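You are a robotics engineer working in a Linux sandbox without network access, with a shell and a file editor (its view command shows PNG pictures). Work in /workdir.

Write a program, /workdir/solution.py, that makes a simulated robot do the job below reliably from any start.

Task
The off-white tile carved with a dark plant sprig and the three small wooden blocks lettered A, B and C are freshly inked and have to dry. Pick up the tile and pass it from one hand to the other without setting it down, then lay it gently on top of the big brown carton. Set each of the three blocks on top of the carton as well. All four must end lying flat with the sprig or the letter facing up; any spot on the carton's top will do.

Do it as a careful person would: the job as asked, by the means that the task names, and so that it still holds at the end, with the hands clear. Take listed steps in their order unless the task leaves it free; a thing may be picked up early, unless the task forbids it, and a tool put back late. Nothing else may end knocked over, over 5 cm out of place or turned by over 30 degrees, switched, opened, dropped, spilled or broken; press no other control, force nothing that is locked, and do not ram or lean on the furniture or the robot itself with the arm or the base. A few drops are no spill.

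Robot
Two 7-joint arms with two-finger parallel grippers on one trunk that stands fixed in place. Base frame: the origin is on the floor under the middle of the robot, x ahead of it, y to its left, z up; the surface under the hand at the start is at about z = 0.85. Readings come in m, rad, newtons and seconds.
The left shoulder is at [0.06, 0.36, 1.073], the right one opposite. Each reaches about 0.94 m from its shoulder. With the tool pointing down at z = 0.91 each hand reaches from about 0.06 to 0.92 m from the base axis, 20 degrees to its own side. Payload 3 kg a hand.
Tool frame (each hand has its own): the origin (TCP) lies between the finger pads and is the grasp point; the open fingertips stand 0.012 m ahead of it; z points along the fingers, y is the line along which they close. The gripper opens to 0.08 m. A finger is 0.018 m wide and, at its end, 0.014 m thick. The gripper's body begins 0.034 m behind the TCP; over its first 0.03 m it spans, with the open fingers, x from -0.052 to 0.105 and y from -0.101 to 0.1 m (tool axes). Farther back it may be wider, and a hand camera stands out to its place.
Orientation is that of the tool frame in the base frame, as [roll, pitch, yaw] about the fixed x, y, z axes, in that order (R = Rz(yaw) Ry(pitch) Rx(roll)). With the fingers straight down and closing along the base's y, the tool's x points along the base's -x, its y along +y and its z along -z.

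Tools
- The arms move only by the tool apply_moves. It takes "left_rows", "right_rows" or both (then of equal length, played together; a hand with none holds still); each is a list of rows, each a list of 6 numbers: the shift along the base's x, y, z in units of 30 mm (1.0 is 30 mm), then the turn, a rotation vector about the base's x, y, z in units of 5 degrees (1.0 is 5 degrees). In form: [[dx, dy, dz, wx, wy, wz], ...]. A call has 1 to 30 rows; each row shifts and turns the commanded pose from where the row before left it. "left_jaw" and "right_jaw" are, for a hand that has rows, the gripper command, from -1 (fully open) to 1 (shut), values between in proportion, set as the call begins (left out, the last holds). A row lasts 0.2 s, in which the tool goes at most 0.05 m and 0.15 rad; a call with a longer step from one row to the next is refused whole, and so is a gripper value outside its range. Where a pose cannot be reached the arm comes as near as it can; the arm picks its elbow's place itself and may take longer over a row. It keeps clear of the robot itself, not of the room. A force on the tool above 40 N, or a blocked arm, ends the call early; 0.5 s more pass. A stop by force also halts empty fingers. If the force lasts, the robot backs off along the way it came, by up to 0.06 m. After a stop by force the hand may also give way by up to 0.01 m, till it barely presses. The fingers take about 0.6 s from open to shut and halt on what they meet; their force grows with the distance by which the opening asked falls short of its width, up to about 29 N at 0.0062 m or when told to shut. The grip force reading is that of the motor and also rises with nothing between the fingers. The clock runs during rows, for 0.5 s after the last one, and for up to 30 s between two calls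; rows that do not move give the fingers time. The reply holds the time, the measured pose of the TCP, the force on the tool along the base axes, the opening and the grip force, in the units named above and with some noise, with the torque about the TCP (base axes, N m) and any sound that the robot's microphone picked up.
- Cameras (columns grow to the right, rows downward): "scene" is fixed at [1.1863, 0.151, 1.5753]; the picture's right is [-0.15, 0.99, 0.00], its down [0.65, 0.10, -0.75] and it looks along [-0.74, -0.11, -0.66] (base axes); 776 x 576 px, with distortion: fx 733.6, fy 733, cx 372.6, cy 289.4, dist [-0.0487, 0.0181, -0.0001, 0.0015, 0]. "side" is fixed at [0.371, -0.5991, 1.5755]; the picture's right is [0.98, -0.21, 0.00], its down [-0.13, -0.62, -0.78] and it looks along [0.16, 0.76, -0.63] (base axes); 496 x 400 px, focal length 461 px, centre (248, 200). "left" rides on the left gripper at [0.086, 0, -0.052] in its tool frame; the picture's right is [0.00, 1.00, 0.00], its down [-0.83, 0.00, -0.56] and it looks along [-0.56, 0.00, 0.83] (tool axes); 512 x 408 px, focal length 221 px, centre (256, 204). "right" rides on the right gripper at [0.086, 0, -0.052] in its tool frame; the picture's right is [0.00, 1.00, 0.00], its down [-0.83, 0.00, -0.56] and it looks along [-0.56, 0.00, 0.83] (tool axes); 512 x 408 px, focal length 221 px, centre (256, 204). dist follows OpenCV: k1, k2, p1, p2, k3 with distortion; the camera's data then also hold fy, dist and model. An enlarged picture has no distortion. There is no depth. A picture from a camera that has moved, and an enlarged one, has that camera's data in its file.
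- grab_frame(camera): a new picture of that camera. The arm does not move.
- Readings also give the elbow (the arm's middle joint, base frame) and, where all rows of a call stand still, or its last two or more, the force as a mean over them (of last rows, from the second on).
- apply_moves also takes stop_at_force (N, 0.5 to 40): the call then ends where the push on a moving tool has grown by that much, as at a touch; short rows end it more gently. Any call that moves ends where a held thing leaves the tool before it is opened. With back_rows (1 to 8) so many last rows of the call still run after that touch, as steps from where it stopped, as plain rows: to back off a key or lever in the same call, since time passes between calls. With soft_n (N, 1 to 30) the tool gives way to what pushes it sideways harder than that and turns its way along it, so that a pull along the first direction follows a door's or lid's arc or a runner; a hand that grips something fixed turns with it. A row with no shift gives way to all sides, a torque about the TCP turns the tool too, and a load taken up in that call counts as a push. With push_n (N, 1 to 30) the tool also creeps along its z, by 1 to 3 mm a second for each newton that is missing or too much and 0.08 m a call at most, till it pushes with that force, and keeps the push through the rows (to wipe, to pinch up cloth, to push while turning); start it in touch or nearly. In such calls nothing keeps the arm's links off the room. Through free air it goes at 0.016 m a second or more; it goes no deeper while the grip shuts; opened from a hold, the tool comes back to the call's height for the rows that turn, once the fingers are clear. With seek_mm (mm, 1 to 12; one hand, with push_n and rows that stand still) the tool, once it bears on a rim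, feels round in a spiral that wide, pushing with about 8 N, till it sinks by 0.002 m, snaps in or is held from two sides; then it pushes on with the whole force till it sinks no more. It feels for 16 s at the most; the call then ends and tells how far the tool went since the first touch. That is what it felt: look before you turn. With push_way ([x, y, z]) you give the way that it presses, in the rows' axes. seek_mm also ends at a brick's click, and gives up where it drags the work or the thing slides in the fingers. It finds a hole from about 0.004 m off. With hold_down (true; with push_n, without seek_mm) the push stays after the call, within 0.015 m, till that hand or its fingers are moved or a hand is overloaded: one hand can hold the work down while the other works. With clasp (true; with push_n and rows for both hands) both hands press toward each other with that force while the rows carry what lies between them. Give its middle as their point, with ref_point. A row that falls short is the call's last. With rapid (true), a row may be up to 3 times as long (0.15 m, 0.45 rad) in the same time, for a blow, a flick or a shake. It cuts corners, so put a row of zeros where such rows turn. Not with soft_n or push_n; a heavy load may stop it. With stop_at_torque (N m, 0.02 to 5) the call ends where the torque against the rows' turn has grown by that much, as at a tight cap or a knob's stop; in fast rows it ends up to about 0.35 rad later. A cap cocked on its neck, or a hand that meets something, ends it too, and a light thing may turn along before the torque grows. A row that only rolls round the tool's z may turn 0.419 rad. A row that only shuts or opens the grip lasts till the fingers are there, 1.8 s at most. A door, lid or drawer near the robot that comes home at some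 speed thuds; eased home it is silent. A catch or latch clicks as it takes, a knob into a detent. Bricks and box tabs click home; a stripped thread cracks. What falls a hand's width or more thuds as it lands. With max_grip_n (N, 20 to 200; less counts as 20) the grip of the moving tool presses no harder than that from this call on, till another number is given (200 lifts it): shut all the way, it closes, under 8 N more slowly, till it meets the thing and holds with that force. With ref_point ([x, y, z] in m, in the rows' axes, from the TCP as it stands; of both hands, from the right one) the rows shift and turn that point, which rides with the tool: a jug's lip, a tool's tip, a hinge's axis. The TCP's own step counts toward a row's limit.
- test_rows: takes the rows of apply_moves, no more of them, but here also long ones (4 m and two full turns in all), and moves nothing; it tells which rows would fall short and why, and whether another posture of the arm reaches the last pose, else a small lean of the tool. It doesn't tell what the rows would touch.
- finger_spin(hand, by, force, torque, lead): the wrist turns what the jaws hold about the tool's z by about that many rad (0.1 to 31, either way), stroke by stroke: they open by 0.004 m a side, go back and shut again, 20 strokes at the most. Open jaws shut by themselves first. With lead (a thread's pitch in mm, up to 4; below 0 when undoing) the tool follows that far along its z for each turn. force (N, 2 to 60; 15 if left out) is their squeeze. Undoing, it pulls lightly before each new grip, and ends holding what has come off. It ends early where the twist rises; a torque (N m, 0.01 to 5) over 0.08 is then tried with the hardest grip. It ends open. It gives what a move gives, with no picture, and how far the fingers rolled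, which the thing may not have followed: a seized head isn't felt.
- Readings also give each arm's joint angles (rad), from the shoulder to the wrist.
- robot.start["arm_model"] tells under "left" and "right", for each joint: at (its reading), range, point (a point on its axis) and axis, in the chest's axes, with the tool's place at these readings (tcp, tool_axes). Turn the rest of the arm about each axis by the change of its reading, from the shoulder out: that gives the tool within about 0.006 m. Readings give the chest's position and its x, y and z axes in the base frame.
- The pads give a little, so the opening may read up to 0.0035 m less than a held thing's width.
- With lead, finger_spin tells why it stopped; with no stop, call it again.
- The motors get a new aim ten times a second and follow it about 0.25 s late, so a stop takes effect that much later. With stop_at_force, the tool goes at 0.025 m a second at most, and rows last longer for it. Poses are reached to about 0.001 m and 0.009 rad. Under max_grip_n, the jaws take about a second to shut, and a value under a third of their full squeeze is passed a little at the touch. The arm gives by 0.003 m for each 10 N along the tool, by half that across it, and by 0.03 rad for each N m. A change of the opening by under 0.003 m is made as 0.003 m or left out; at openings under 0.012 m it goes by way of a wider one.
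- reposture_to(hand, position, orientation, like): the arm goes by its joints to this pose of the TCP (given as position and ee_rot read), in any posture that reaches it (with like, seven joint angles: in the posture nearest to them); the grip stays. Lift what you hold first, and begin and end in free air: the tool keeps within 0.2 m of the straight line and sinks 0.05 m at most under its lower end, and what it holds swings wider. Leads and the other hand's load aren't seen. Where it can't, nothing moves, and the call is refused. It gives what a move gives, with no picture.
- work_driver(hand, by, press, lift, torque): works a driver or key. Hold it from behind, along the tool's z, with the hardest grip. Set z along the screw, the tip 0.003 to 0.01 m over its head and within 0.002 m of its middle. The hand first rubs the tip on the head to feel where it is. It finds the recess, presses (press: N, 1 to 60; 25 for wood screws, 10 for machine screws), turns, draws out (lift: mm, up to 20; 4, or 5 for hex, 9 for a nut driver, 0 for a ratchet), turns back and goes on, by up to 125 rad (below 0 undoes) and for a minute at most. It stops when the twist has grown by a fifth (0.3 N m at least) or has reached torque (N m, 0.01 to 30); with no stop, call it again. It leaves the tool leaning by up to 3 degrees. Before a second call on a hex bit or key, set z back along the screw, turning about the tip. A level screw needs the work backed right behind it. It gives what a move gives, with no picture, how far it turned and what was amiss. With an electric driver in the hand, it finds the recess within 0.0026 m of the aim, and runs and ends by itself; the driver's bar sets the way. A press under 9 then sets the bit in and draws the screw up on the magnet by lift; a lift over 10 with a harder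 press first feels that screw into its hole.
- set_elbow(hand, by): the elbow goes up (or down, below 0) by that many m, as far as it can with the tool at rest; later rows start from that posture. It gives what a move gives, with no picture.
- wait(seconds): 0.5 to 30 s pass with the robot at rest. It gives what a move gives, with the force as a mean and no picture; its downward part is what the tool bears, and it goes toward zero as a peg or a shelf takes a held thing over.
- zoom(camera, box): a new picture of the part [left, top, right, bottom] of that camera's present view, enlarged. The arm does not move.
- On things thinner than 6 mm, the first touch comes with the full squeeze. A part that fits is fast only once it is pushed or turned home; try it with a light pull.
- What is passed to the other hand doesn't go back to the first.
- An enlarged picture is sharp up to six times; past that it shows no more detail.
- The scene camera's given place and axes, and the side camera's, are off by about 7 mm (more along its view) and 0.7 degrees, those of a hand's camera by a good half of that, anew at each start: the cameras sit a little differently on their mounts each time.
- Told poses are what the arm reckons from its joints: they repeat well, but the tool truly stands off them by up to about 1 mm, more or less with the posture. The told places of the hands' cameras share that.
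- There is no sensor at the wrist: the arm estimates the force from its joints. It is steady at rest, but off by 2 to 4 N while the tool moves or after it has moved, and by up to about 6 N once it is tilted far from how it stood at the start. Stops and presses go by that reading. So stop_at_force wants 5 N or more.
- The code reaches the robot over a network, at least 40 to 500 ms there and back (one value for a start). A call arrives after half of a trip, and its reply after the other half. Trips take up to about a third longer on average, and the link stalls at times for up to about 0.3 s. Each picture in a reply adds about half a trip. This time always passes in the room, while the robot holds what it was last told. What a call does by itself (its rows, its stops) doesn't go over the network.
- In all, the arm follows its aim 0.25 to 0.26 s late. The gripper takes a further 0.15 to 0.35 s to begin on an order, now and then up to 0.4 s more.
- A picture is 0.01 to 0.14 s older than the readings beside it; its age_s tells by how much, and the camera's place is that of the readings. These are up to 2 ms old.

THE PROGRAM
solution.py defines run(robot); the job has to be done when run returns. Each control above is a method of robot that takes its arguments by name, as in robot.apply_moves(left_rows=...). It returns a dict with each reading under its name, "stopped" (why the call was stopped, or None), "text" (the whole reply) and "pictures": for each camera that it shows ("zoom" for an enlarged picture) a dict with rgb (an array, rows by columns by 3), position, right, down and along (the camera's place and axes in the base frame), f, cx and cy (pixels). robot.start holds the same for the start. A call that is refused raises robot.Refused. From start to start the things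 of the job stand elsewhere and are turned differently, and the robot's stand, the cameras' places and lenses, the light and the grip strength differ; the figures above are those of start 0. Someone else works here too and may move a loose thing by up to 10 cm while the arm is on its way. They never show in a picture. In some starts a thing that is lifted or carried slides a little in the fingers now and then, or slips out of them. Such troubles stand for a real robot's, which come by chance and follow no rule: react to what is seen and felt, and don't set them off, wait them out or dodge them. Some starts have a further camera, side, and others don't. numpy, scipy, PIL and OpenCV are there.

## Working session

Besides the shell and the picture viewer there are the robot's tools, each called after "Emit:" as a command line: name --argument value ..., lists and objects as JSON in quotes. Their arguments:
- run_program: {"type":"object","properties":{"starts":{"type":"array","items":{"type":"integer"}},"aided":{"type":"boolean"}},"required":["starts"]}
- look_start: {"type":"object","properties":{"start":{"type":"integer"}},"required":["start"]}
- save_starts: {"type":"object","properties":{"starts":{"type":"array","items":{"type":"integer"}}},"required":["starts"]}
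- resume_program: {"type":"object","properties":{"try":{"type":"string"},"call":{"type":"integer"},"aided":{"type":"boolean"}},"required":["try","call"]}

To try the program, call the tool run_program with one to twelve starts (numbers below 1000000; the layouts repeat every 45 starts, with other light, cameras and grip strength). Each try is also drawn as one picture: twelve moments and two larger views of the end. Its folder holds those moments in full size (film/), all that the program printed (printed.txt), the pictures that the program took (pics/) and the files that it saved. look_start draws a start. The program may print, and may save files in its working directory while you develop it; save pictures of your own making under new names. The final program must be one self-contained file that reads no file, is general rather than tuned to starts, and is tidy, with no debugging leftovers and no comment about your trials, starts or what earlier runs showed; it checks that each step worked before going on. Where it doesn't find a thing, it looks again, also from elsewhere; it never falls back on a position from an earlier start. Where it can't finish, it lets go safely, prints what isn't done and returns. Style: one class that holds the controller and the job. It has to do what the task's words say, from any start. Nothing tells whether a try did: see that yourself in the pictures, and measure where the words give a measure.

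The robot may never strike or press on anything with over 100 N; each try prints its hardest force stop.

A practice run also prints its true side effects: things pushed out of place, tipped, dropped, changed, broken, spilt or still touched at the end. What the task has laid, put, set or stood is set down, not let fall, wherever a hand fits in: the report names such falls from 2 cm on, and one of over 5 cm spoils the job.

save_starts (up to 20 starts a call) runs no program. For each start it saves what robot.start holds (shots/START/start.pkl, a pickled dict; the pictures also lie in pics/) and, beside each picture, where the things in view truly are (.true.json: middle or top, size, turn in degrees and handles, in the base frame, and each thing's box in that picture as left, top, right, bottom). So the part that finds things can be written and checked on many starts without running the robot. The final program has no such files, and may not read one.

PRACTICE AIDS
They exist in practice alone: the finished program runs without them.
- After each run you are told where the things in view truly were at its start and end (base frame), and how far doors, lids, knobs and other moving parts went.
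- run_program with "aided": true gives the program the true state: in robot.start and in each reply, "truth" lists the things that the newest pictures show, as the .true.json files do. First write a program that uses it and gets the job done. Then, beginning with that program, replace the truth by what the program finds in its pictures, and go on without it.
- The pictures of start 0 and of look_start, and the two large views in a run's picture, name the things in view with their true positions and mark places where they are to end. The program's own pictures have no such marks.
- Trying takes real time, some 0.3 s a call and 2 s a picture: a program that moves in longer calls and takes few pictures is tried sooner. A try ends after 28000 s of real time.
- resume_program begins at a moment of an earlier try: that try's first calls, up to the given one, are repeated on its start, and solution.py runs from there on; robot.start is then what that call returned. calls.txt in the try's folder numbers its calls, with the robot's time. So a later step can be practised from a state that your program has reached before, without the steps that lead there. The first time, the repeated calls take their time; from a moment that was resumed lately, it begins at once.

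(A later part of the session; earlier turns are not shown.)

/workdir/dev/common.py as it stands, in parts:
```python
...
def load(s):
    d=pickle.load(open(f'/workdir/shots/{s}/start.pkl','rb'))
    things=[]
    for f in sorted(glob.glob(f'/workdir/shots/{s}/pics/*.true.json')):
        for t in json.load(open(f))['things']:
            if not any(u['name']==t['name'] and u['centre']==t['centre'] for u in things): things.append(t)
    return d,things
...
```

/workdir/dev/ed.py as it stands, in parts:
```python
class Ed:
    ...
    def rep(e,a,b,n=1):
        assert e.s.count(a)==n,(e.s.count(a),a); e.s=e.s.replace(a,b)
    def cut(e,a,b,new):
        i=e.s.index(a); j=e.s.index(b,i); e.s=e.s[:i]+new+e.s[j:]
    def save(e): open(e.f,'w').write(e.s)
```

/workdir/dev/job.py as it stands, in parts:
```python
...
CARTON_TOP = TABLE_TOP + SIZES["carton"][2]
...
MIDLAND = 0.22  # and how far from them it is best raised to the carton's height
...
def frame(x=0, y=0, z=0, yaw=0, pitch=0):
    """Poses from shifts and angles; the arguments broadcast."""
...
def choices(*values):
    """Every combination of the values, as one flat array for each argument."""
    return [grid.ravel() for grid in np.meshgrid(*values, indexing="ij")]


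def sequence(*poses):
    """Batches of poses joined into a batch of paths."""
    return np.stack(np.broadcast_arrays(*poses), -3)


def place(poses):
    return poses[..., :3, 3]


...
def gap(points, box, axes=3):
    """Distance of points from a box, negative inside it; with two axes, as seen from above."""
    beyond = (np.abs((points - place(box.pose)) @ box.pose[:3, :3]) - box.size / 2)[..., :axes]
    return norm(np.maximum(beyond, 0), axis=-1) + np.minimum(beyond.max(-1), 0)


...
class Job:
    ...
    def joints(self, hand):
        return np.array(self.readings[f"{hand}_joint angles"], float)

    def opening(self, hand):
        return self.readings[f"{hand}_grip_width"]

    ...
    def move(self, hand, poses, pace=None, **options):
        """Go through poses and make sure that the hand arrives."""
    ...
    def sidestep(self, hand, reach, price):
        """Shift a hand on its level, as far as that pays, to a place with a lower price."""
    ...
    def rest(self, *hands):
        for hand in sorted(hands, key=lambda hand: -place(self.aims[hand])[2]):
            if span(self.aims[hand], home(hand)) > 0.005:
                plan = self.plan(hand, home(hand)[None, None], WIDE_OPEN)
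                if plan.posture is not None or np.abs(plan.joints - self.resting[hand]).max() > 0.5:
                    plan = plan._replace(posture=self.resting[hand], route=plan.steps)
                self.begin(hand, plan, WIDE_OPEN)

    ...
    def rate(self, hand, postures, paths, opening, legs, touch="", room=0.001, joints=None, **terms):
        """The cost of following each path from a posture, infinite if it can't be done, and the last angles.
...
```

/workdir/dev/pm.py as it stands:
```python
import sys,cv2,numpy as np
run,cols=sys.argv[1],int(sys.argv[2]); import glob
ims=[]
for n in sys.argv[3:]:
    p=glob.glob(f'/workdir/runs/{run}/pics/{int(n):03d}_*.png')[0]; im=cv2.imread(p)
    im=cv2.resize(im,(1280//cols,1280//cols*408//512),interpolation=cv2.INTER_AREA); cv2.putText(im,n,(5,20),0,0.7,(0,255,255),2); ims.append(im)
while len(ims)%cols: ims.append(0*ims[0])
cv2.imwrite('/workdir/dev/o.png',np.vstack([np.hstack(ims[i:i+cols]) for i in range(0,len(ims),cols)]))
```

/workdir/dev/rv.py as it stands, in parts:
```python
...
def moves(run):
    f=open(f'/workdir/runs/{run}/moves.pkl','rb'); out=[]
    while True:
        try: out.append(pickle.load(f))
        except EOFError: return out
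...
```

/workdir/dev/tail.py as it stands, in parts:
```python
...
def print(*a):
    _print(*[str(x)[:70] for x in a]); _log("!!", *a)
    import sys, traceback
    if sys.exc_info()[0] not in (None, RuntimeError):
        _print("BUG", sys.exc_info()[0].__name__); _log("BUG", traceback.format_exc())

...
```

Emit:
run_program --starts '[322,323,324,325,326,327,328,329,330,331,332,333]'

```text
start 322: the program ran to its end; ended at 291 s after 150 calls; force stops 0; side effects: none; picture: runs/043_start322/film.png
truly, at the start (base frame, m): lino block middle [0.415, 0.013, 0.856], turned -114.0 degrees; stock carton middle [0.816, -0.173, 0.95], turned -85.0 degrees; type block middle [0.535, 0.032, 0.862], turned 134.0 degrees; type block middle [0.712, 0.282, 0.862], turned -110.0 degrees; type block middle [0.386, 0.16, 0.862], turned 83.0 degrees; edition book middle [0.4, -0.18, 0.859], turned 0.0 degrees; etching paper middle [0.42, -0.16, 0.85], its own corners [[0.345, -0.255, 0.85], [0.495, -0.255, 0.85], [0.495, -0.065, 0.85], [0.345, -0.065, 0.85]], 100% lying open; etching paper middle [0.61, -0.16, 0.85], its own corners [[0.535, -0.255, 0.85], [0.685, -0.255, 0.85], [0.685, -0.065, 0.85], [0.535, -0.065, 0.85]], 100% lying open
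truly, at the end (base frame, m): lino block middle [0.752, -0.146, 1.056], turned -12.0 degrees; stock carton middle [0.815, -0.173, 0.95], turned -85.0 degrees; type block middle [0.798, -0.246, 1.062], turned 150.0 degrees; type block middle [0.85, -0.187, 1.062], turned 90.0 degrees; type block middle [0.722, -0.254, 1.062], turned 91.0 degrees
truly, parts that move: paper table etching paper drawer slides from 0 (shut) to 381 (open) mm: 0 at the start, 0 to 0 on the way, 0 at the end; paper table blotters drawer slides from 0 (shut) to 381 (open) mm: 0 at the start, 0 to 0 on the way, 0 at the end; paper table white mounts drawer slides from 0 (shut) to 381 (open) mm: 0 at the start, 0 to 0 on the way, 0 at the end; paper table cream mounts drawer slides from 0 (shut) to 381 (open) mm: 0 at the start, 0 to 0 on the way, 0 at the end; easel ledge slides from 0 (shut) to 400 (open) mm: -0 at the start, -0 to -0 on the way, -0 at the end; swatch fan cerulean leaf turns from 0 (shut) to 120 (open) degrees: 0 at the start, 0 to 0 on the way, 0 at the end; swatch fan umber leaf turns from 0 (shut) to 120 (open) degrees: 0 at the start, 0 to 0 on the way, 0 at the end; swatch fan violet leaf turns from 0 (shut) to 120 (open) degrees: 0 at the start, 0 to 0 on the way, 0 at the end
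Trouble: A slipped out of the right hand
Trouble: B slipped out of the left hand
All four lie on the carton.

start 323: the program ran to its end; ended at 252 s after 128 calls; force stops 0; side effects: none; picture: runs/043_start323/film.png
truly, at the start (base frame, m): lino block middle [0.349, 0.048, 0.856], turned -25.0 degrees; stock carton middle [0.831, -0.167, 0.95], turned 79.0 degrees; type block middle [0.57, 0.075, 0.862], turned 79.0 degrees; type block middle [0.467, 0.126, 0.862], turned -31.0 degrees; type block middle [0.358, 0.253, 0.862], turned 149.0 degrees; press felt middle [0.792, 0.132, 0.851], its own corners [[0.666, 0.009, 0.851], [0.905, 0.005, 0.851], [0.912, 0.246, 0.851], [0.673, 0.251, 0.851]], 100% lying open; etching paper middle [0.61, -0.16, 0.85], its own corners [[0.535, -0.255, 0.85], [0.685, -0.255, 0.85], [0.685, -0.065, 0.85], [0.535, -0.065, 0.85]], 100% lying open; edition book middle [0.4, -0.18, 0.859], turned 0.0 degrees; etching paper middle [0.42, -0.16, 0.85], its own corners [[0.345, -0.255, 0.85], [0.495, -0.255, 0.85], [0.495, -0.065, 0.85], [0.345, -0.065, 0.85]], 100% lying open
truly, at the end (base frame, m): lino block middle [0.76, -0.113, 1.056], turned -12.0 degrees; stock carton middle [0.83, -0.168, 0.95], turned 79.0 degrees; type block middle [0.84, -0.156, 1.062], turned -120.0 degrees; type block middle [0.736, -0.23, 1.062], turned -90.0 degrees; type block middle [0.796, -0.226, 1.062], turned 90.0 degrees
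truly, parts that move: paper table etching paper drawer slides from 0 (shut) to 381 (open) mm: 0 at the start, 0 to 0 on the way, 0 at the end; paper table blotters drawer slides from 0 (shut) to 381 (open) mm: 0 at the start, 0 to 0 on the way, 0 at the end; paper table white mounts drawer slides from 0 (shut) to 381 (open) mm: 0 at the start, 0 to 0 on the way, 0 at the end; paper table cream mounts drawer slides from 0 (shut) to 381 (open) mm: 0 at the start, 0 to 0 on the way, 0 at the end
Trouble: the left hand was stopped: stopped in row 4 (left hand): the force on the tool changed by as much as was asked; the commanded pose now lies on the row's line, as far along as the tool got
All four lie on the carton.

start 324: the program ran to its end; ended at 2254 s after 851 calls; force stops 0; side effects: type c tipped; type c on the floor; type c was dropped, not set down; picture: runs/043_start324/film.png
truly, at the start (base frame, m): lino block middle [0.348, 0.046, 0.856], turned 132.0 degrees; stock carton middle [0.766, -0.151, 0.95], turned -175.0 degrees; type block middle [0.404, 0.198, 0.862], turned 113.0 degrees; type block middle [0.623, 0.103, 0.862], turned 21.0 degrees; type block middle [0.622, 0.281, 0.862], turned 175.0 degrees; etching paper middle [0.61, -0.16, 0.85], its own corners [[0.535, -0.255, 0.85], [0.685, -0.255, 0.85], [0.685, -0.065, 0.85], [0.535, -0.065, 0.85]], 100% lying open; painting middle [0.62, 0.68, 1.015], turned 180.0 degrees; edition book middle [0.4, -0.18, 0.859], turned 0.0 degrees
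truly, at the end (base frame, m): lino block middle [0.7, -0.1, 1.056], turned -176.0 degrees; stock carton middle [0.766, -0.151, 0.95], turned -175.0 degrees; type block middle [0.731, -0.239, 1.062], turned 87.0 degrees; type block middle [0.8, -0.2, 1.062], turned 0.0 degrees; type block middle [0.548, 0.485, 0.012], turned 18.0 degrees
truly, parts that move: paper table etching paper drawer slides from 0 (shut) to 381 (open) mm: 0 at the start, 0 to 0 on the way, 0 at the end; paper table blotters drawer slides from 0 (shut) to 381 (open) mm: 0 at the start, 0 to 0 on the way, 0 at the end; paper table white mounts drawer slides from 0 (shut) to 381 (open) mm: 0 at the start, 0 to 0 on the way, 0 at the end; paper table cream mounts drawer slides from 0 (shut) to 381 (open) mm: 0 at the start, 0 to 0 on the way, 0 at the end; easel ledge slides from 0 (shut) to 400 (open) mm: -0 at the start, -0 to -0 on the way, -0 at the end
Trouble: C slipped out of the left hand
C doesn't lie with its print up
C has moved
Trouble: C doesn't show where it was
C doesn't lie with its print up
Trouble: the right hand didn't get hold of C
Trouble: C can't be found
C doesn't lie with its print up
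Trouble: the right hand didn't get hold of C
C doesn't lie with its print up
Trouble: the right hand didn't get hold of C
C doesn't lie with its print up
Trouble: C doesn't show where it was
C doesn't lie with its print up
Trouble: C doesn't show where it was
C doesn't lie with its print up
C has moved
Trouble: the right hand didn't get hold of C
C doesn't lie with its print up
Trouble: the right hand didn't get hold of C
Trouble: C can't be found
Trouble: C can't be found
Not on the carton as asked: C

start 325: the program ran to its end; ended at 300 s after 155 calls; force stops 0; side effects: none; picture: runs/043_start325/film.png
truly, at the start (base frame, m): lino block middle [0.373, 0.067, 0.856], turned 85.0 degrees; stock carton middle [0.778, -0.164, 0.95], turned -71.0 degrees; type block middle [0.528, 0.111, 0.862], turned -8.0 degrees; type block middle [0.494, 0.018, 0.862], turned 86.0 degrees; type block middle [0.368, 0.218, 0.862], turned -162.0 degrees; etching paper middle [0.61, -0.16, 0.85], its own corners [[0.535, -0.255, 0.85], [0.685, -0.255, 0.85], [0.685, -0.065, 0.85], [0.535, -0.065, 0.85]], 100% lying open; edition book middle [0.4, -0.18, 0.859], turned 0.0 degrees; etching paper middle [0.42, -0.16, 0.85], its own corners [[0.345, -0.255, 0.85], [0.495, -0.255, 0.85], [0.495, -0.065, 0.85], [0.345, -0.065, 0.85]], 100% lying open
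truly, at the end (base frame, m): lino block middle [0.685, -0.143, 1.056], turned -161.0 degrees; stock carton middle [0.777, -0.164, 0.95], turned -71.0 degrees; type block middle [0.797, -0.205, 1.062], turned -60.0 degrees; type block middle [0.734, -0.243, 1.062], turned 120.0 degrees; type block middle [0.773, -0.1, 1.062], turned 0.0 degrees
truly, parts that move: paper table etching paper drawer slides from 0 (shut) to 381 (open) mm: 0 at the start, 0 to 0 on the way, 0 at the end; paper table blotters drawer slides from 0 (shut) to 381 (open) mm: 0 at the start, 0 to 0 on the way, 0 at the end; paper table white mounts drawer slides from 0 (shut) to 381 (open) mm: 0 at the start, 0 to 0 on the way, 0 at the end
Trouble: C slipped out of the left hand
Trouble: C slipped out of the left hand
All four lie on the carton.

start 326: the program ran to its end; ended at 270 s after 130 calls; force stops 0; side effects: none; picture: runs/043_start326/film.png
truly, at the start (base frame, m): lino block middle [0.408, 0.091, 0.856], turned 124.0 degrees; stock carton middle [0.769, -0.163, 0.95], turned -72.0 degrees; type block middle [0.594, 0.112, 0.862], turned -59.0 degrees; type block middle [0.563, 0.039, 0.862], turned -154.0 degrees; type block middle [0.355, 0.268, 0.862], turned 20.0 degrees; edition book middle [0.4, -0.18, 0.859], turned 0.0 degrees; etching paper middle [0.61, -0.16, 0.85], its own corners [[0.535, -0.255, 0.85], [0.685, -0.255, 0.85], [0.685, -0.065, 0.85], [0.535, -0.065, 0.85]], 100% lying open; etching paper middle [0.42, -0.16, 0.85], its own corners [[0.345, -0.255, 0.85], [0.495, -0.255, 0.85], [0.495, -0.065, 0.85], [0.345, -0.065, 0.85]], 100% lying open
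truly, at the end (base frame, m): lino block middle [0.681, -0.147, 1.056], turned -164.0 degrees; stock carton middle [0.769, -0.163, 0.95], turned -72.0 degrees; type block middle [0.7, -0.267, 1.062], turned -90.0 degrees; type block middle [0.779, -0.224, 1.062], turned 120.0 degrees; type block middle [0.785, -0.11, 1.062], turned 150.0 degrees
truly, parts that move: paper table etching paper drawer slides from 0 (shut) to 381 (open) mm: 0 at the start, 0 to 0 on the way, 0 at the end; paper table blotters drawer slides from 0 (shut) to 381 (open) mm: 0 at the start, 0 to 0 on the way, 0 at the end; paper table white mounts drawer slides from 0 (shut) to 381 (open) mm: 0 at the start, 0 to 0 on the way, 0 at the end; paper table cream mounts drawer slides from 0 (shut) to 381 (open) mm: 0 at the start, 0 to 0 on the way, 0 at the end
Trouble: the left hand was stopped: stopped in row 5 (left hand): the force on the tool changed by as much as was asked; the commanded pose now lies on the row's line, as far along as the tool got
All four lie on the carton.

start 327: the program ran to its end; ended at 485 s after 217 calls; force stops 0; side effects: none; picture: runs/043_start327/film.png
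truly, at the start (base frame, m): lino block middle [0.435, 0.083, 0.856], turned -16.0 degrees; stock carton middle [0.815, -0.165, 0.95], turned -1.0 degrees; type block middle [0.556, 0.079, 0.862], turned 97.0 degrees; type block middle [0.594, 0.001, 0.862], turned 60.0 degrees; type block middle [0.472, 0.256, 0.862], turned 36.0 degrees; edition book middle [0.45, -0.18, 0.859], turned 0.0 degrees; etching paper middle [0.47, -0.16, 0.85], its own corners [[0.395, -0.255, 0.85], [0.545, -0.255, 0.85], [0.545, -0.065, 0.85], [0.395, -0.065, 0.85]], 100% lying open
truly, at the end (base frame, m): lino block middle [0.756, -0.104, 1.056], turned -2.0 degrees; stock carton middle [0.815, -0.165, 0.95], turned -1.0 degrees; type block middle [0.886, -0.131, 1.062], turned 60.0 degrees; type block middle [0.765, -0.233, 1.062], turned 30.0 degrees; type block middle [0.84, -0.234, 1.062], turned -179.0 degrees
truly, parts that move: paper table etching paper drawer slides from 0 (shut) to 381 (open) mm: 0 at the start, 0 to 0 on the way, 0 at the end; paper table blotters drawer slides from 0 (shut) to 381 (open) mm: 0 at the start, 0 to 0 on the way, 0 at the end; paper table white mounts drawer slides from 0 (shut) to 381 (open) mm: 0 at the start, 0 to 0 on the way, 0 at the end; paper table cream mounts drawer slides from 0 (shut) to 381 (open) mm: 0 at the start, 0 to 0 on the way, 0 at the end; easel ledge slides from 0 (shut) to 400 (open) mm: -0 at the start, -0 to -0 on the way, -0 at the end
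Trouble: A slipped out of the right hand
Trouble: A slipped out of the right hand
Trouble: C slipped out of the right hand
Trouble: C slipped out of the right hand
Trouble: C slipped out of the right hand
All four lie on the carton.

start 328: the program ran to its end; ended at 232 s after 115 calls; force stops 0; side effects: none; picture: runs/043_start328/film.png
truly, at the start (base frame, m): lino block middle [0.371, 0.185, 0.856], turned 17.0 degrees; stock carton middle [0.728, -0.171, 0.95], turned 159.0 degrees; type block middle [0.449, 0.061, 0.862], turned -137.0 degrees; type block middle [0.611, 0.125, 0.862], turned 176.0 degrees; type block middle [0.475, 0.213, 0.862], turned 99.0 degrees; etching paper middle [0.61, -0.16, 0.85], its own corners [[0.535, -0.255, 0.85], [0.685, -0.255, 0.85], [0.685, -0.065, 0.85], [0.535, -0.065, 0.85]], 100% lying open
truly, at the end (base frame, m): lino block middle [0.734, -0.126, 1.056], turned 24.0 degrees; stock carton middle [0.729, -0.172, 0.95], turned 159.0 degrees; type block middle [0.659, -0.222, 1.062], turned -180.0 degrees; type block middle [0.745, -0.251, 1.062], turned 120.0 degrees; type block middle [0.64, -0.148, 1.062], turned 150.0 degrees
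truly, parts that move: paper table etching paper drawer slides from 0 (shut) to 381 (open) mm: 0 at the start, 0 to 0 on the way, 0 at the end; paper table blotters drawer slides from 0 (shut) to 381 (open) mm: 0 at the start, 0 to 0 on the way, 0 at the end
All four lie on the carton.

start 329: the program ran to its end; ended at 234 s after 118 calls; force stops 0; side effects: none; picture: runs/043_start329/film.png
truly, at the start (base frame, m): lino block middle [0.386, 0.05, 0.856], turned -90.0 degrees; stock carton middle [0.796, -0.148, 0.95], turned 105.0 degrees; type block middle [0.59, 0.276, 0.862], turned -148.0 degrees; type block middle [0.517, 0.082, 0.862], turned 108.0 degrees; type block middle [0.487, 0.26, 0.862], turned -166.0 degrees; etching paper middle [0.61, -0.16, 0.85], its own corners [[0.535, -0.255, 0.85], [0.685, -0.255, 0.85], [0.685, -0.065, 0.85], [0.535, -0.065, 0.85]], 100% lying open; etching paper middle [0.42, -0.16, 0.85], its own corners [[0.345, -0.255, 0.85], [0.495, -0.255, 0.85], [0.495, -0.065, 0.85], [0.345, -0.065, 0.85]], 100% lying open; edition book middle [0.4, -0.18, 0.859], turned 0.0 degrees
truly, at the end (base frame, m): lino block middle [0.703, -0.121, 1.056], turned 15.0 degrees; stock carton middle [0.795, -0.148, 0.95], turned 104.0 degrees; type block middle [0.837, -0.168, 1.062], turned 180.0 degrees; type block middle [0.771, -0.215, 1.062], turned 120.0 degrees; type block middle [0.798, -0.085, 1.062], turned -30.0 degrees
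truly, parts that move: paper table etching paper drawer slides from 0 (shut) to 381 (open) mm: 0 at the start, 0 to 0 on the way, 0 at the end; paper table blotters drawer slides from 0 (shut) to 381 (open) mm: 0 at the start, 0 to 0 on the way, 0 at the end; paper table white mounts drawer slides from 0 (shut) to 381 (open) mm: 0 at the start, 0 to 0 on the way, 0 at the end; paper table cream mounts drawer slides from 0 (shut) to 381 (open) mm: 0 at the start, 0 to 0 on the way, 0 at the end; easel ledge slides from 0 (shut) to 400 (open) mm: -0 at the start, -0 to -0 on the way, -0 at the end
All four lie on the carton.

start 330: the program ran to its end; ended at 289 s after 135 calls; force stops 0; side effects: none; picture: runs/043_start330/film.png
truly, at the start (base frame, m): lino block middle [0.37, 0.138, 0.856], turned 15.0 degrees; stock carton middle [0.82, -0.15, 0.95], turned 90.0 degrees; type block middle [0.532, 0.056, 0.862], turned -103.0 degrees; type block middle [0.579, 0.126, 0.862], turned 117.0 degrees; type block middle [0.616, 0.023, 0.862], turned 173.0 degrees; edition book middle [0.4, -0.18, 0.859], turned 0.0 degrees; etching paper middle [0.42, -0.16, 0.85], its own corners [[0.345, -0.255, 0.85], [0.495, -0.255, 0.85], [0.495, -0.065, 0.85], [0.345, -0.065, 0.85]], 100% lying open; etching paper middle [0.61, -0.16, 0.85], its own corners [[0.535, -0.255, 0.85], [0.685, -0.255, 0.85], [0.685, -0.065, 0.85], [0.535, -0.065, 0.85]], 100% lying open
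truly, at the end (base frame, m): lino block middle [0.764, -0.13, 1.056], turned 29.0 degrees; stock carton middle [0.82, -0.15, 0.95], turned 90.0 degrees; type block middle [0.705, -0.226, 1.062], turned -180.0 degrees; type block middle [0.794, -0.241, 1.062], turned 90.0 degrees; type block middle [0.869, -0.215, 1.062], turned 90.0 degrees
truly, parts that move: paper table etching paper drawer slides from 0 (shut) to 381 (open) mm: 0 at the start, 0 to 0 on the way, 0 at the end; paper table blotters drawer slides from 0 (shut) to 381 (open) mm: 0 at the start, 0 to 0 on the way, 0 at the end; paper table white mounts drawer slides from 0 (shut) to 381 (open) mm: 0 at the start, 0 to 0 on the way, 0 at the end; paper table cream mounts drawer slides from 0 (shut) to 381 (open) mm: 0 at the start, 0 to 0 on the way, 0 at the end
Trouble: C slipped out of the right hand
All four lie on the carton.

start 331: the program ran to its end; ended at 277 s after 132 calls; force stops 0; side effects: none; picture: runs/043_start331/film.png
truly, at the start (base frame, m): lino block middle [0.406, 0.081, 0.856], turned -36.0 degrees; stock carton middle [0.851, -0.163, 0.95], turned 171.0 degrees; type block middle [0.632, 0.142, 0.862], turned 96.0 degrees; type block middle [0.412, 0.221, 0.862], turned 154.0 degrees; type block middle [0.56, 0.149, 0.862], turned -84.0 degrees; etching paper middle [0.61, -0.16, 0.85], its own corners [[0.535, -0.255, 0.85], [0.685, -0.255, 0.85], [0.685, -0.065, 0.85], [0.535, -0.065, 0.85]], 100% lying open
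truly, at the end (base frame, m): lino block middle [0.809, -0.119, 1.056], turned 6.0 degrees; stock carton middle [0.851, -0.163, 0.95], turned 171.0 degrees; type block middle [0.909, -0.18, 1.062], turned 0.0 degrees; type block middle [0.794, -0.235, 1.062], turned 90.0 degrees; type block middle [0.867, -0.261, 1.062], turned -89.0 degrees
truly, parts that move: paper table etching paper drawer slides from 0 (shut) to 381 (open) mm: 0 at the start, 0 to 0 on the way, 0 at the end; paper table blotters drawer slides from 0 (shut) to 381 (open) mm: 0 at the start, 0 to 0 on the way, 0 at the end; paper table white mounts drawer slides from 0 (shut) to 381 (open) mm: 0 at the start, 0 to 0 on the way, 0 at the end; paper table cream mounts drawer slides from 0 (shut) to 381 (open) mm: 0 at the start, 0 to 0 on the way, 0 at the end
Trouble: the left hand didn't touch down where expected
All four lie on the carton.

start 332: the program ran to its end; ended at 279 s after 141 calls; force stops 0; side effects: none; picture: runs/043_start332/film.png
truly, at the start (base frame, m): lino block middle [0.58, 0.177, 0.856], turned -47.0 degrees; stock carton middle [0.706, -0.298, 0.95], turned 141.0 degrees; type block middle [0.706, -0.04, 0.862], turned -168.0 degrees; type block middle [0.77, 0.218, 0.862], turned 105.0 degrees; type block middle [0.711, 0.151, 0.862], turned -41.0 degrees; etching paper middle [0.601, -0.191, 0.85], its own corners [[0.481, -0.205, 0.85], [0.587, -0.311, 0.85], [0.721, -0.177, 0.85], [0.615, -0.071, 0.85]], 100% lying open; edition book middle [0.438, -0.057, 0.859], turned -45.0 degrees; etching paper middle [0.467, -0.057, 0.85], its own corners [[0.346, -0.071, 0.85], [0.453, -0.177, 0.85], [0.587, -0.042, 0.85], [0.481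, 0.064, 0.85]], 100% lying open
truly, at the end (base frame, m): lino block middle [0.715, -0.236, 1.056], turned 24.0 degrees; stock carton middle [0.706, -0.298, 0.95], turned 141.0 degrees; type block middle [0.764, -0.343, 1.062], turned -180.0 degrees; type block middle [0.695, -0.379, 1.062], turned -29.0 degrees; type block middle [0.625, -0.321, 1.062], turned -59.0 degrees
truly, parts that move: paper table etching paper drawer slides from 0 (shut) to 381 (open) mm: 0 at the start, 0 to 0 on the way, 0 at the end; paper table blotters drawer slides from 0 (shut) to 381 (open) mm: 0 at the start, 0 to 0 on the way, 0 at the end; paper table white mounts drawer slides from 0 (shut) to 381 (open) mm: 0 at the start, 0 to 0 on the way, 0 at the end; easel ledge slides from 0 (shut) to 400 (open) mm: -0 at the start, -0 to -0 on the way, -0 at the end; paper table cream mounts drawer slides from 0 (shut) to 381 (open) mm: 0 at the start, 0 to 0 on the way, 0 at the end
Trouble: it found no way there; nothing moved
All four lie on the carton.

start 333: the program ran to its end; ended at 248 s after 128 calls; force stops 0; side effects: none; picture: runs/043_start333/film.png
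truly, at the start (base frame, m): lino block middle [0.345, 0.083, 0.856], turned 120.0 degrees; stock carton middle [0.824, -0.202, 0.95], turned -83.0 degrees; type block middle [0.576, 0.134, 0.862], turned 71.0 degrees; type block middle [0.527, -0.007, 0.862], turned -26.0 degrees; type block middle [0.415, 0.267, 0.862], turned 5.0 degrees; painting middle [0.62, 0.68, 1.015], turned 180.0 degrees
truly, at the end (base frame, m): lino block middle [0.738, -0.166, 1.056], turned -175.0 degrees; stock carton middle [0.824, -0.2, 0.95], turned -83.0 degrees; type block middle [0.805, -0.264, 1.062], turned 1.0 degrees; type block middle [0.749, -0.285, 1.062], turned -90.0 degrees; type block middle [0.838, -0.168, 1.062], turned 151.0 degrees
truly, parts that move: paper table etching paper drawer slides from 0 (shut) to 381 (open) mm: 0 at the start, 0 to 0 on the way, 0 at the end; paper table blotters drawer slides from 0 (shut) to 381 (open) mm: 0 at the start, 0 to 0 on the way, 0 at the end; paper table white mounts drawer slides from 0 (shut) to 381 (open) mm: 0 at the start, 0 to 0 on the way, 0 at the end; paper table cream mounts drawer slides from 0 (shut) to 381 (open) mm: 0 at the start, 0 to 0 on the way, 0 at the end; easel ledge slides from 0 (shut) to 400 (open) mm: -0 at the start, -0 to -0 on the way, -0 at the end
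Trouble: the left hand was stopped: stopped in row 4 (left hand): the force on the tool changed by as much as was asked; the commanded pose now lies on the row's line, as far along as the tool got
All four lie on the carton.
```

```bash
cd /workdir/runs; python - 043_start324 <<'E'
import glob,json,sys
r=sys.argv[1]
times=[l.split()[1] for l in open(r+'/calls.txt') if 'grab_frame' in l]
ps=[p for p in sorted(glob.glob(r+'/pics/*.json'),key=lambda s:int(s.split('/')[-1].split('_')[0])) if '/000_' not in p]
out=[]
for p,t in zip(ps,times):
    j=json.load(open(p))
    if 120<float(t)<300: out.append(f"{p.split('/')[-1][:-5]}@{float(t):.0f}{[round(v,2) for v in j['position']]}".replace(' ',''))
print(' '.join(out))
E
grep -n -B9 -A3 wait 043_start324/calls.txt | cut -d- -f2- | tr '\n' ';'; ls 043_start324/film | tr '\n' ' '
```

```text
078_right@128[0.44,0.12,1.0] 087_right@145[0.73,-0.32,1.17] 093_right@153[0.73,-0.32,1.16] 096_right@160[0.65,0.02,1.0] 103_right@173[0.8,-0.29,1.16] 108_right@182[0.8,-0.29,1.16] 112_left@190[0.58,0.28,1.04] 124_right@209[0.5,-0.24,1.42] 126_right@211[0.36,-0.34,1.42] 128_left@214[0.55,0.17,1.27] 130_left@216[0.4,0.21,1.3] 132_left@219[0.28,0.38,1.4] 135_right@240[0.61,-0.2,1.24] 137_right@244[0.71,-0.2,1.27] 139_right@246[0.64,-0.08,1.21] 142_right@257[0.72,-0.31,1.16] 144_right@263[0.72,-0.3,1.16] 149_right@271[0.5,-0.24,1.42] 152_right@273[0.36,-0.34,1.42] 154_left@276[0.55,0.17,1.27] 156_left@278[0.4,0.21,1.3] 158_left@281[0.28,0.38,1.4] 161_right@300[0.61,-0.2,1.24]
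85 181.5 s grab_frame;86 186.1 s apply_moves;87 189.6 s apply_moves;88 189.8 s grab_frame;89 191.5 s apply_moves;90 193.8 s apply_moves;91 195.7 s apply_moves;92 197.4 s apply_moves;93 199.2 s apply_moves;94:94 201.4 s wait;95 203.1 s apply_moves;96 206.6 s apply_moves;97 208.5 s apply_moves;00_0s.png 01_58s.png 02_109s.png 03_159s.png 04_300s.png 05_489s.png 06_792s.png 07_1035s.png 08_1279s.png 09_1503s.png 10_1865s.png 11_2254s.png 
```

```bash
cd /workdir; python dev/pm.py 043_start324 3 112 128 130; grep -h "left the tool" -r runs/03[3-9]*/debug.txt | head -2 | cut -c1-250; python - <<'E'
import sys; sys.path.insert(0,'/workdir/dev')
from rv import *
for m in moves('039_start318'):
    if 'left the' in (m[3].get('stopped') or ''): print(m[3]['stopped']); print([l for l in m[4].split('\n') if 'sound' in l or 'thud' in l or 'hear' in l][:2]); break
E
```

```text
stopped in row 15 (right hand): the held thing left the tool; the commanded pose is now the measured one
['heard: thud']
```

View /workdir/dev/o.png

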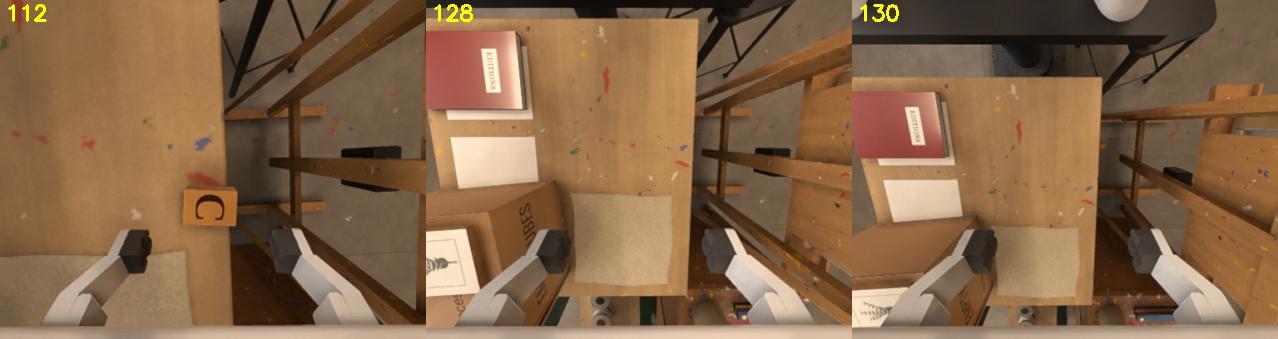

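```bash
cd /workdir/dev; cat > /tmp/e.py <<'E'
from ed import Ed
e=Ed()
e.cut('''    def sidestep(self, hand, reach, price):''','''    def rest(self, *hands):''','''    def sidestep(self, hand, reach, rise, price):
        """Shift a hand, as far as that pays, to a place with a lower price; it rises as it sets out."""
        shifts = np.array(choices(*[np.arange(-reach, reach + 0.01, 0.03)] * 2))
        lengths = norm(shifts, axis=0)
        outset = shifts * np.minimum(rise / (lengths + 1e-9), 1)
        paths = sequence(frame(*outset, rise), frame(*shifts, rise)) @ self.aims[hand]
        cost, _ = self.rate(hand, np.tile(self.joints(hand), (len(paths), 1)), paths,
                            np.full(len(paths), self.opening(hand)), 2)
        cost += price(place(paths[:, 1])) + 8 * lengths
        self.move(hand, paths[cost.argmin() if np.isfinite(cost.min()) else lengths.argmin()])

''')
e.rep('''self.sidestep("right", 0.12, lambda''','''self.sidestep("right", 0.12, 0, lambda''')
e.rep('''        self.move(hand, steps[2:])
        if lane is None and place(steps[2])[2] < CARTON_TOP:
            table = self.things["table"]
            self.sidestep(hand, 0.21, lambda spots: 20 * np.maximum(MIDLAND + gap(spots, table, 2), 0))
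''','''        under = self.things["carton" if place(steps[1])[2] > CARTON_TOP else "table"]
        inland = MIDLAND if lane is None else INLAND
        self.sidestep(hand, 0.21, LIFT, lambda spots: 20 * np.maximum(inland + gap(spots, under, 2), 0))
''')
e.rep('''INLAND = 0.12   #''','''LIFT = 0.045    # the height at which a block is carried over a top
INLAND = 0.12   #''')
e.rep('''steps = sequence(frame(z=0.045) @ tools, tools)[best]''','''steps = sequence(frame(z=LIFT) @ tools, tools)[best]''')
e.save()
E
cat ed.py; PYTHONPATH=.:$PYTHONPATH python /tmp/e.py; awk 'length>110' job.py; grep -n -A16 "def sidestep" job.py | tail -8; grep -n -A22 "def move_block" job.py
```

```text
class Ed:
    def __init__(e,f='job.py'): e.f=f; e.s=open(f).read()
    def rep(e,a,b,n=1):
        assert e.s.count(a)==n,(e.s.count(a),a); e.s=e.s.replace(a,b)
    def cut(e,a,b,new):
        i=e.s.index(a); j=e.s.index(b,i); e.s=e.s[:i]+new+e.s[j:]
    def save(e): open(e.f,'w').write(e.s)
799-        self.move(hand, paths[cost.argmin() if np.isfinite(cost.min()) else lengths.argmin()])
800-
801-    def rest(self, *hands):
802-        for hand in sorted(hands, key=lambda hand: -place(self.aims[hand])[2]):
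803-            if span(self.aims[hand], home(hand)) > 0.005:
804-                plan = self.plan(hand, home(hand)[None, None], WIDE_OPEN)
805-                if plan.posture is not None or np.abs(plan.joints - self.resting[hand]).max() > 0.5:
806-                    plan = plan._replace(posture=self.resting[hand], route=plan.steps)
1545:    def move_block(self, grasp, lane):
1546-        hand, name, plan, opening, hold = grasp
1547-        self.rest(OTHER[hand])
1548-        plan = self.plan(hand, plan.steps[None], opening, touch=name)
1549-        steps = self.approach(hand, name, plan, opening, hand)
1550-        if steps is None:
1551-            return
1552-        self.futile.append(foot(upright(self.things[name])))
1553-        self.move(hand, [frame(z=0.035) @ steps[1]], 0.02)
1554-        self.feel(hand, steps[1])
1555-        self.grip(hand, name, np.abs(hold[1, :3]) @ SIZES[name], opening - LEEWAY)
1556-        self.futile.pop()
1557-        self.loads[hand] = name, hold
1558-        under = self.things["carton" if place(steps[1])[2] > CARTON_TOP else "table"]
1559-        inland = MIDLAND if lane is None else INLAND
1560-        self.sidestep(hand, 0.21, LIFT, lambda spots: 20 * np.maximum(inland + gap(spots, under, 2), 0))
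1561-        self.set_block(hand, lane)
1562-
1563-    def set_block(self, hand, lane):
1564-        """Set the held block down; the place is chosen anew if a last look shows that things have moved."""
1565-        name, hold = self.loads[hand]
1566-        opening, support = self.opening(hand) + LEEWAY, "carton" if lane is None else "table"
1567-        plan = self.plan_setting(hand, name, hold, opening, lane)
```

```bash
cd /workdir/dev && diff job_v13.py job.py; awk 'length>110' job.py; ls
```

```text
86a87
> LIFT = 0.045    # the height at which a block is carried over a top
789,796c790,799
<     def sidestep(self, hand, reach, price):
<         """Shift a hand on its level, as far as that pays, to a place with a lower price."""
<         goals = frame(*choices(*[np.arange(-reach, reach + 0.01, 0.03)] * 2)) @ self.aims[hand]
<         cost, _ = self.rate(hand, np.tile(self.joints(hand), (len(goals), 1)), goals[:, None],
<                             np.full(len(goals), self.opening(hand)), 1)
<         cost += price(place(goals)) + 8 * span(self.aims[hand], goals)
<         if np.isfinite(cost.min()) and span(self.aims[hand], goals[cost.argmin()]) > 0.01:
<             self.move(hand, [goals[cost.argmin()]])
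---
>     def sidestep(self, hand, reach, rise, price):
>         """Shift a hand, as far as that pays, to a place with a lower price; it rises as it sets out."""
>         shifts = np.array(choices(*[np.arange(-reach, reach + 0.01, 0.03)] * 2))
>         lengths = norm(shifts, axis=0)
>         outset = shifts * np.minimum(rise / (lengths + 1e-9), 1)
>         paths = sequence(frame(*outset, rise), frame(*shifts, rise)) @ self.aims[hand]
>         cost, _ = self.rate(hand, np.tile(self.joints(hand), (len(paths), 1)), paths,
>                             np.full(len(paths), self.opening(hand)), 2)
>         cost += price(place(paths[:, 1])) + 8 * lengths
>         self.move(hand, paths[cost.argmin() if np.isfinite(cost.min()) else lengths.argmin()])
1419c1422
<         self.sidestep("right", 0.12, lambda spots: 30 * spots[:, 1])
---
>         self.sidestep("right", 0.12, 0, lambda spots: 30 * spots[:, 1])
1502c1505
<         steps = sequence(frame(z=0.045) @ tools, tools)[best]
---
>         steps = sequence(frame(z=LIFT) @ tools, tools)[best]
1555,1558c1558,1560
<         self.move(hand, steps[2:])
<         if lane is None and place(steps[2])[2] < CARTON_TOP:
<             table = self.things["table"]
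<             self.sidestep(hand, 0.21, lambda spots: 20 * np.maximum(MIDLAND + gap(spots, table, 2), 0))
---
>         under = self.things["carton" if place(steps[1])[2] > CARTON_TOP else "table"]
>         inland = MIDLAND if lane is None else INLAND
>         self.sidestep(hand, 0.21, LIFT, lambda spots: 20 * np.maximum(inland + gap(spots, under, 2), 0))
b.txt
c.txt
common.py
contact.pkl
core.py
d1.py
ed.py
ends.png
ends.py
exp.py
f1.txt
f2.txt
f3.txt
f66.py
fuzz.py
hook.py
hook2.py
job.py
job_v1.py
job_v10.py
job_v11.py
job_v12.py
job_v13.py
job_v2.py
job_v3.py
job_v4.py
job_v5.py
job_v6.py
job_v7.py
job_v8.py
job_v9.py
jobold.py
kin.py
lay.py
m0.png
m1.png
m2.png
m3.png
m_all.txt
m_old.txt
mk.sh
mock.py
mount.pkl
mv.py
near.py
o.png
o2.png
plain.py
plain2.py
pm.py
pushes.py
rep.sh
rv.py
sheet.py
slips.py
slips2.py
surveys.pkl
t1.py
t10.py
t11.py
t12.py
t13.py
t14.py
t2.py
t20.py
t21.py
t22.py
t23.py
t24.py
t25.py
t26.py
t27.py
t28.py
t29.py
t3.py
t30.pkl
t30.py
t31.py
t4.py
t40.py
t41.py
t42.py
t43.py
t44.py
t45.py
t46.py
t47.py
t48.pkl
t48.py
t49.py
t5.py
t50.py
t51.py
t52.py
t53.pkl
t53.py
t54.py
t55.py
t56.py
t6.py
t60.py
t7.py
t8.py
t9.py
tail.py
tin.py
v1.py
v2.py
v3.py
vision.py
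x1.py
x2.py
x3.py
```

```bash
cd /workdir/dev && cp m_all.txt m_v12.txt; (timeout 1500 python mock.py all > m_all.txt 2>&1 &) ; sed -n 1480,1610p job.py
```

```text
        """The best plan to set a block on the carton or, given a lane to keep free, on the table."""
        support = "carton" if lane is None else "table"
        box = self.things[support]
        tools, tipping, facing = settings(hold, SIZES[name])
        costs = setting_costs(hold, SIZES[name])
        if lane is None:
            costs[(tipping > 3) | (facing < 1)] = np.inf
        spots = place(top(box) @ frame(*spots_on(box, box.size[0] / 16, 0.03)))
        leans = np.flatnonzero(costs <= costs.min() + 1.2)
        spot, yaw, lean = choices(np.arange(len(spots)), np.arange(0, 360, 30), leans)
        tools = frame(*spots[spot].T, yaw) @ tools[lean]
        points = apply(tools @ hold, hull(SIZES[name], 0.008))
        others = self.clutter(support, [name]) + (lane or [])
        free = np.min([gap(points, other, 2).min(1) for other in others], 0)
        margin = -gap(points, box, 2).max(1)
        cost = (costs[lean] + 60 * np.maximum(0.03 - free, 0)
                + 40 * np.maximum(stretch(self.models[hand], tools) - 0.96, 0))
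        if lane is None:
            cost += 30 * np.maximum(0.04 - margin, 0) + 3 * self.distance(hand, spots)[spot]
        else:
            far = np.max([self.distance(either, spots) for either in OTHER], 0)
            cost += 30 * np.maximum(INLAND - margin, 0) + 3 * far[spot]
            cost += 1.5 * self.chance.random(360)[yaw]  # so that it doesn't keep lying the same awkward way
        cost[(free < 0.008) | (margin < 0.008)] = np.inf
        best = np.argsort(cost)[np.r_[:100, 100:1000:10]]
        steps = sequence(frame(z=LIFT) @ tools, tools)[best]
        plans = self.options(hand, steps, opening, cost[best], touch=name, load=(name, hold), **terms)
        return cheapest(plans)

    def grasp_options(self, hand, name, cramped):
        """For each lean of the hand, its best plan to grip a block by two sides, with the jaws' opening.

        In a cramped place the jaws may also come skew to the block, or take it off its middle.
        """
        block, shape = self.things[name], upright(self.things[name])
        leans = LEANS[:4] if faces_up(block) and not cramped else LEANS
        skews, shifts = ((0, -15, 15, -30, 30, -42, 42), (0, 0.008)) if cramped else (0, 0)
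        lean, yaw, skew, shift = choices(leans, (0, 90, 180, -90), skews, shifts)
        aside = 0.012 * np.sin(np.radians(lean)) + shift * np.sign(lean)
        square, grips = (shape.pose @ frame(yaw=turn) @ frame(aside, 0, 0.006, 0, lean) @ DOWN
                         for turn in (yaw, yaw + skew))
        opening = np.where(skew, WIDE_OPEN, np.where(yaw % 180, *shape.size[:2]) + LEEWAY)
        extra = (0.03 * np.abs(lean) + 0.05 * np.abs(skew) + 150 * shift
                 + 4 * self.distance(hand, place(grips))
                 + [setting_costs(hold, block.size).min() for hold in inv(square) @ block.pose])
        plans = self.options(hand, sequence(frame(z=HOVER) @ grips, grips, frame(z=HOVER) @ grips), opening,
                             extra, touch=name, rival=self.resting[OTHER[hand]])
        best = [cheapest([plans[i] for i in np.flatnonzero(lean == value)]) for value in np.unique(lean)]
        return [Grasp(hand, name, plan, opening[plan.choice], inv(square[plan.choice]) @ block.pose)
                for plan in best if np.isfinite(plan.cost)]

    def pick_block(self, names, lane=None):
        """Move a block to the carton, or else over the table: to turn it, into reach, or out of a lane."""
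        for cramped in (False, True):
            grasps = [grasp for name in names for hand in OTHER
                      for grasp in self.grasp_options(hand, name, cramped)]
            for keep_free in ([None, []] if lane is None else [lane]):
                for grasp in sorted(grasps, key=lambda grasp: grasp.plan.cost):
                    hand, name, plan, opening, hold = grasp
                    setting = self.plan_setting(hand, name, hold, opening, keep_free, joints=plan.joints,
                                                rival=self.resting[OTHER[hand]])
                    if setting.cost < (9 if keep_free is None else np.inf):
                        return self.move_block(grasp, keep_free)
        raise RuntimeError(f"no way to move {' or '.join(names)}")

    def move_block(self, grasp, lane):
        hand, name, plan, opening, hold = grasp
        self.rest(OTHER[hand])
        plan = self.plan(hand, plan.steps[None], opening, touch=name)
        steps = self.approach(hand, name, plan, opening, hand)
        if steps is None:
            return
        self.futile.append(foot(upright(self.things[name])))
        self.move(hand, [frame(z=0.035) @ steps[1]], 0.02)
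        self.feel(hand, steps[1])
        self.grip(hand, name, np.abs(hold[1, :3]) @ SIZES[name], opening - LEEWAY)
        self.futile.pop()
        self.loads[hand] = name, hold
        under = self.things["carton" if place(steps[1])[2] > CARTON_TOP else "table"]
        inland = MIDLAND if lane is None else INLAND
        self.sidestep(hand, 0.21, LIFT, lambda spots: 20 * np.maximum(inland + gap(spots, under, 2), 0))
        self.set_block(hand, lane)

    def set_block(self, hand, lane):
        """Set the held block down; the place is chosen anew if a last look shows that things have moved."""
        name, hold = self.loads[hand]
        opening, support = self.opening(hand) + LEEWAY, "carton" if lane is None else "table"
        plan = self.plan_setting(hand, name, hold, opening, lane)
        if np.isinf(plan.cost) and lane is None:
            return self.set_block(hand, [])
        if np.isinf(plan.cost):
            raise RuntimeError(f"no place to set {name} down")
        self.begin(hand, plan)
        near = {other: self.things[other].pose for other in ITEMS if self.support(other) == support}
        self.notice(self.snap(hand), near)
        if any(span(pose, self.things[other].pose, 0.06) > 0.012 for other, pose in near.items()):
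            return self.set_block(hand, lane)
        self.touch_down(hand, plan.steps[1], 0.019)
        self.release(hand, opening)
        upturned = not faces_up(self.things[name])
        self.settle(name, support)
        if lane is None:
            self.placed.add(name)
        self.move(hand, plan.steps[:1], 0.02)
        if upturned or not self.notice(self.snap(hand), [name]):
            self.doubt(name)

    # ------------------------------------------------------------ the job

    def astray(self, name):
        """Whether an item lies anywhere but wholly on the carton's top; a block may lean on the tile."""
        if self.support(name) != "carton" or self.margin(name) < 0:
            return True
        return (name in BLOCKS and self.support("tile") == "carton"
                and footprint_gaps(self.things[name].pose, SIZES[name], [self.things["tile"]])[0] < -0.004)

    def undone(self):
        return [name for name in ITEMS
                if name not in self.placed or self.astray(name) or not faces_up(self.things[name])]

    def inspect(self):
        """Look over the carton with both hands clear of it."""
        self.rest("left")
        seen = self.notice(self.look_at_carton("right"), ITEMS)
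        for name in ITEMS:
            if not faces_up(self.things[name]):
                self.doubt(name)  # its print may only have been covered
            elif name not in seen:
                self.locate(name)

    def step(self):
```

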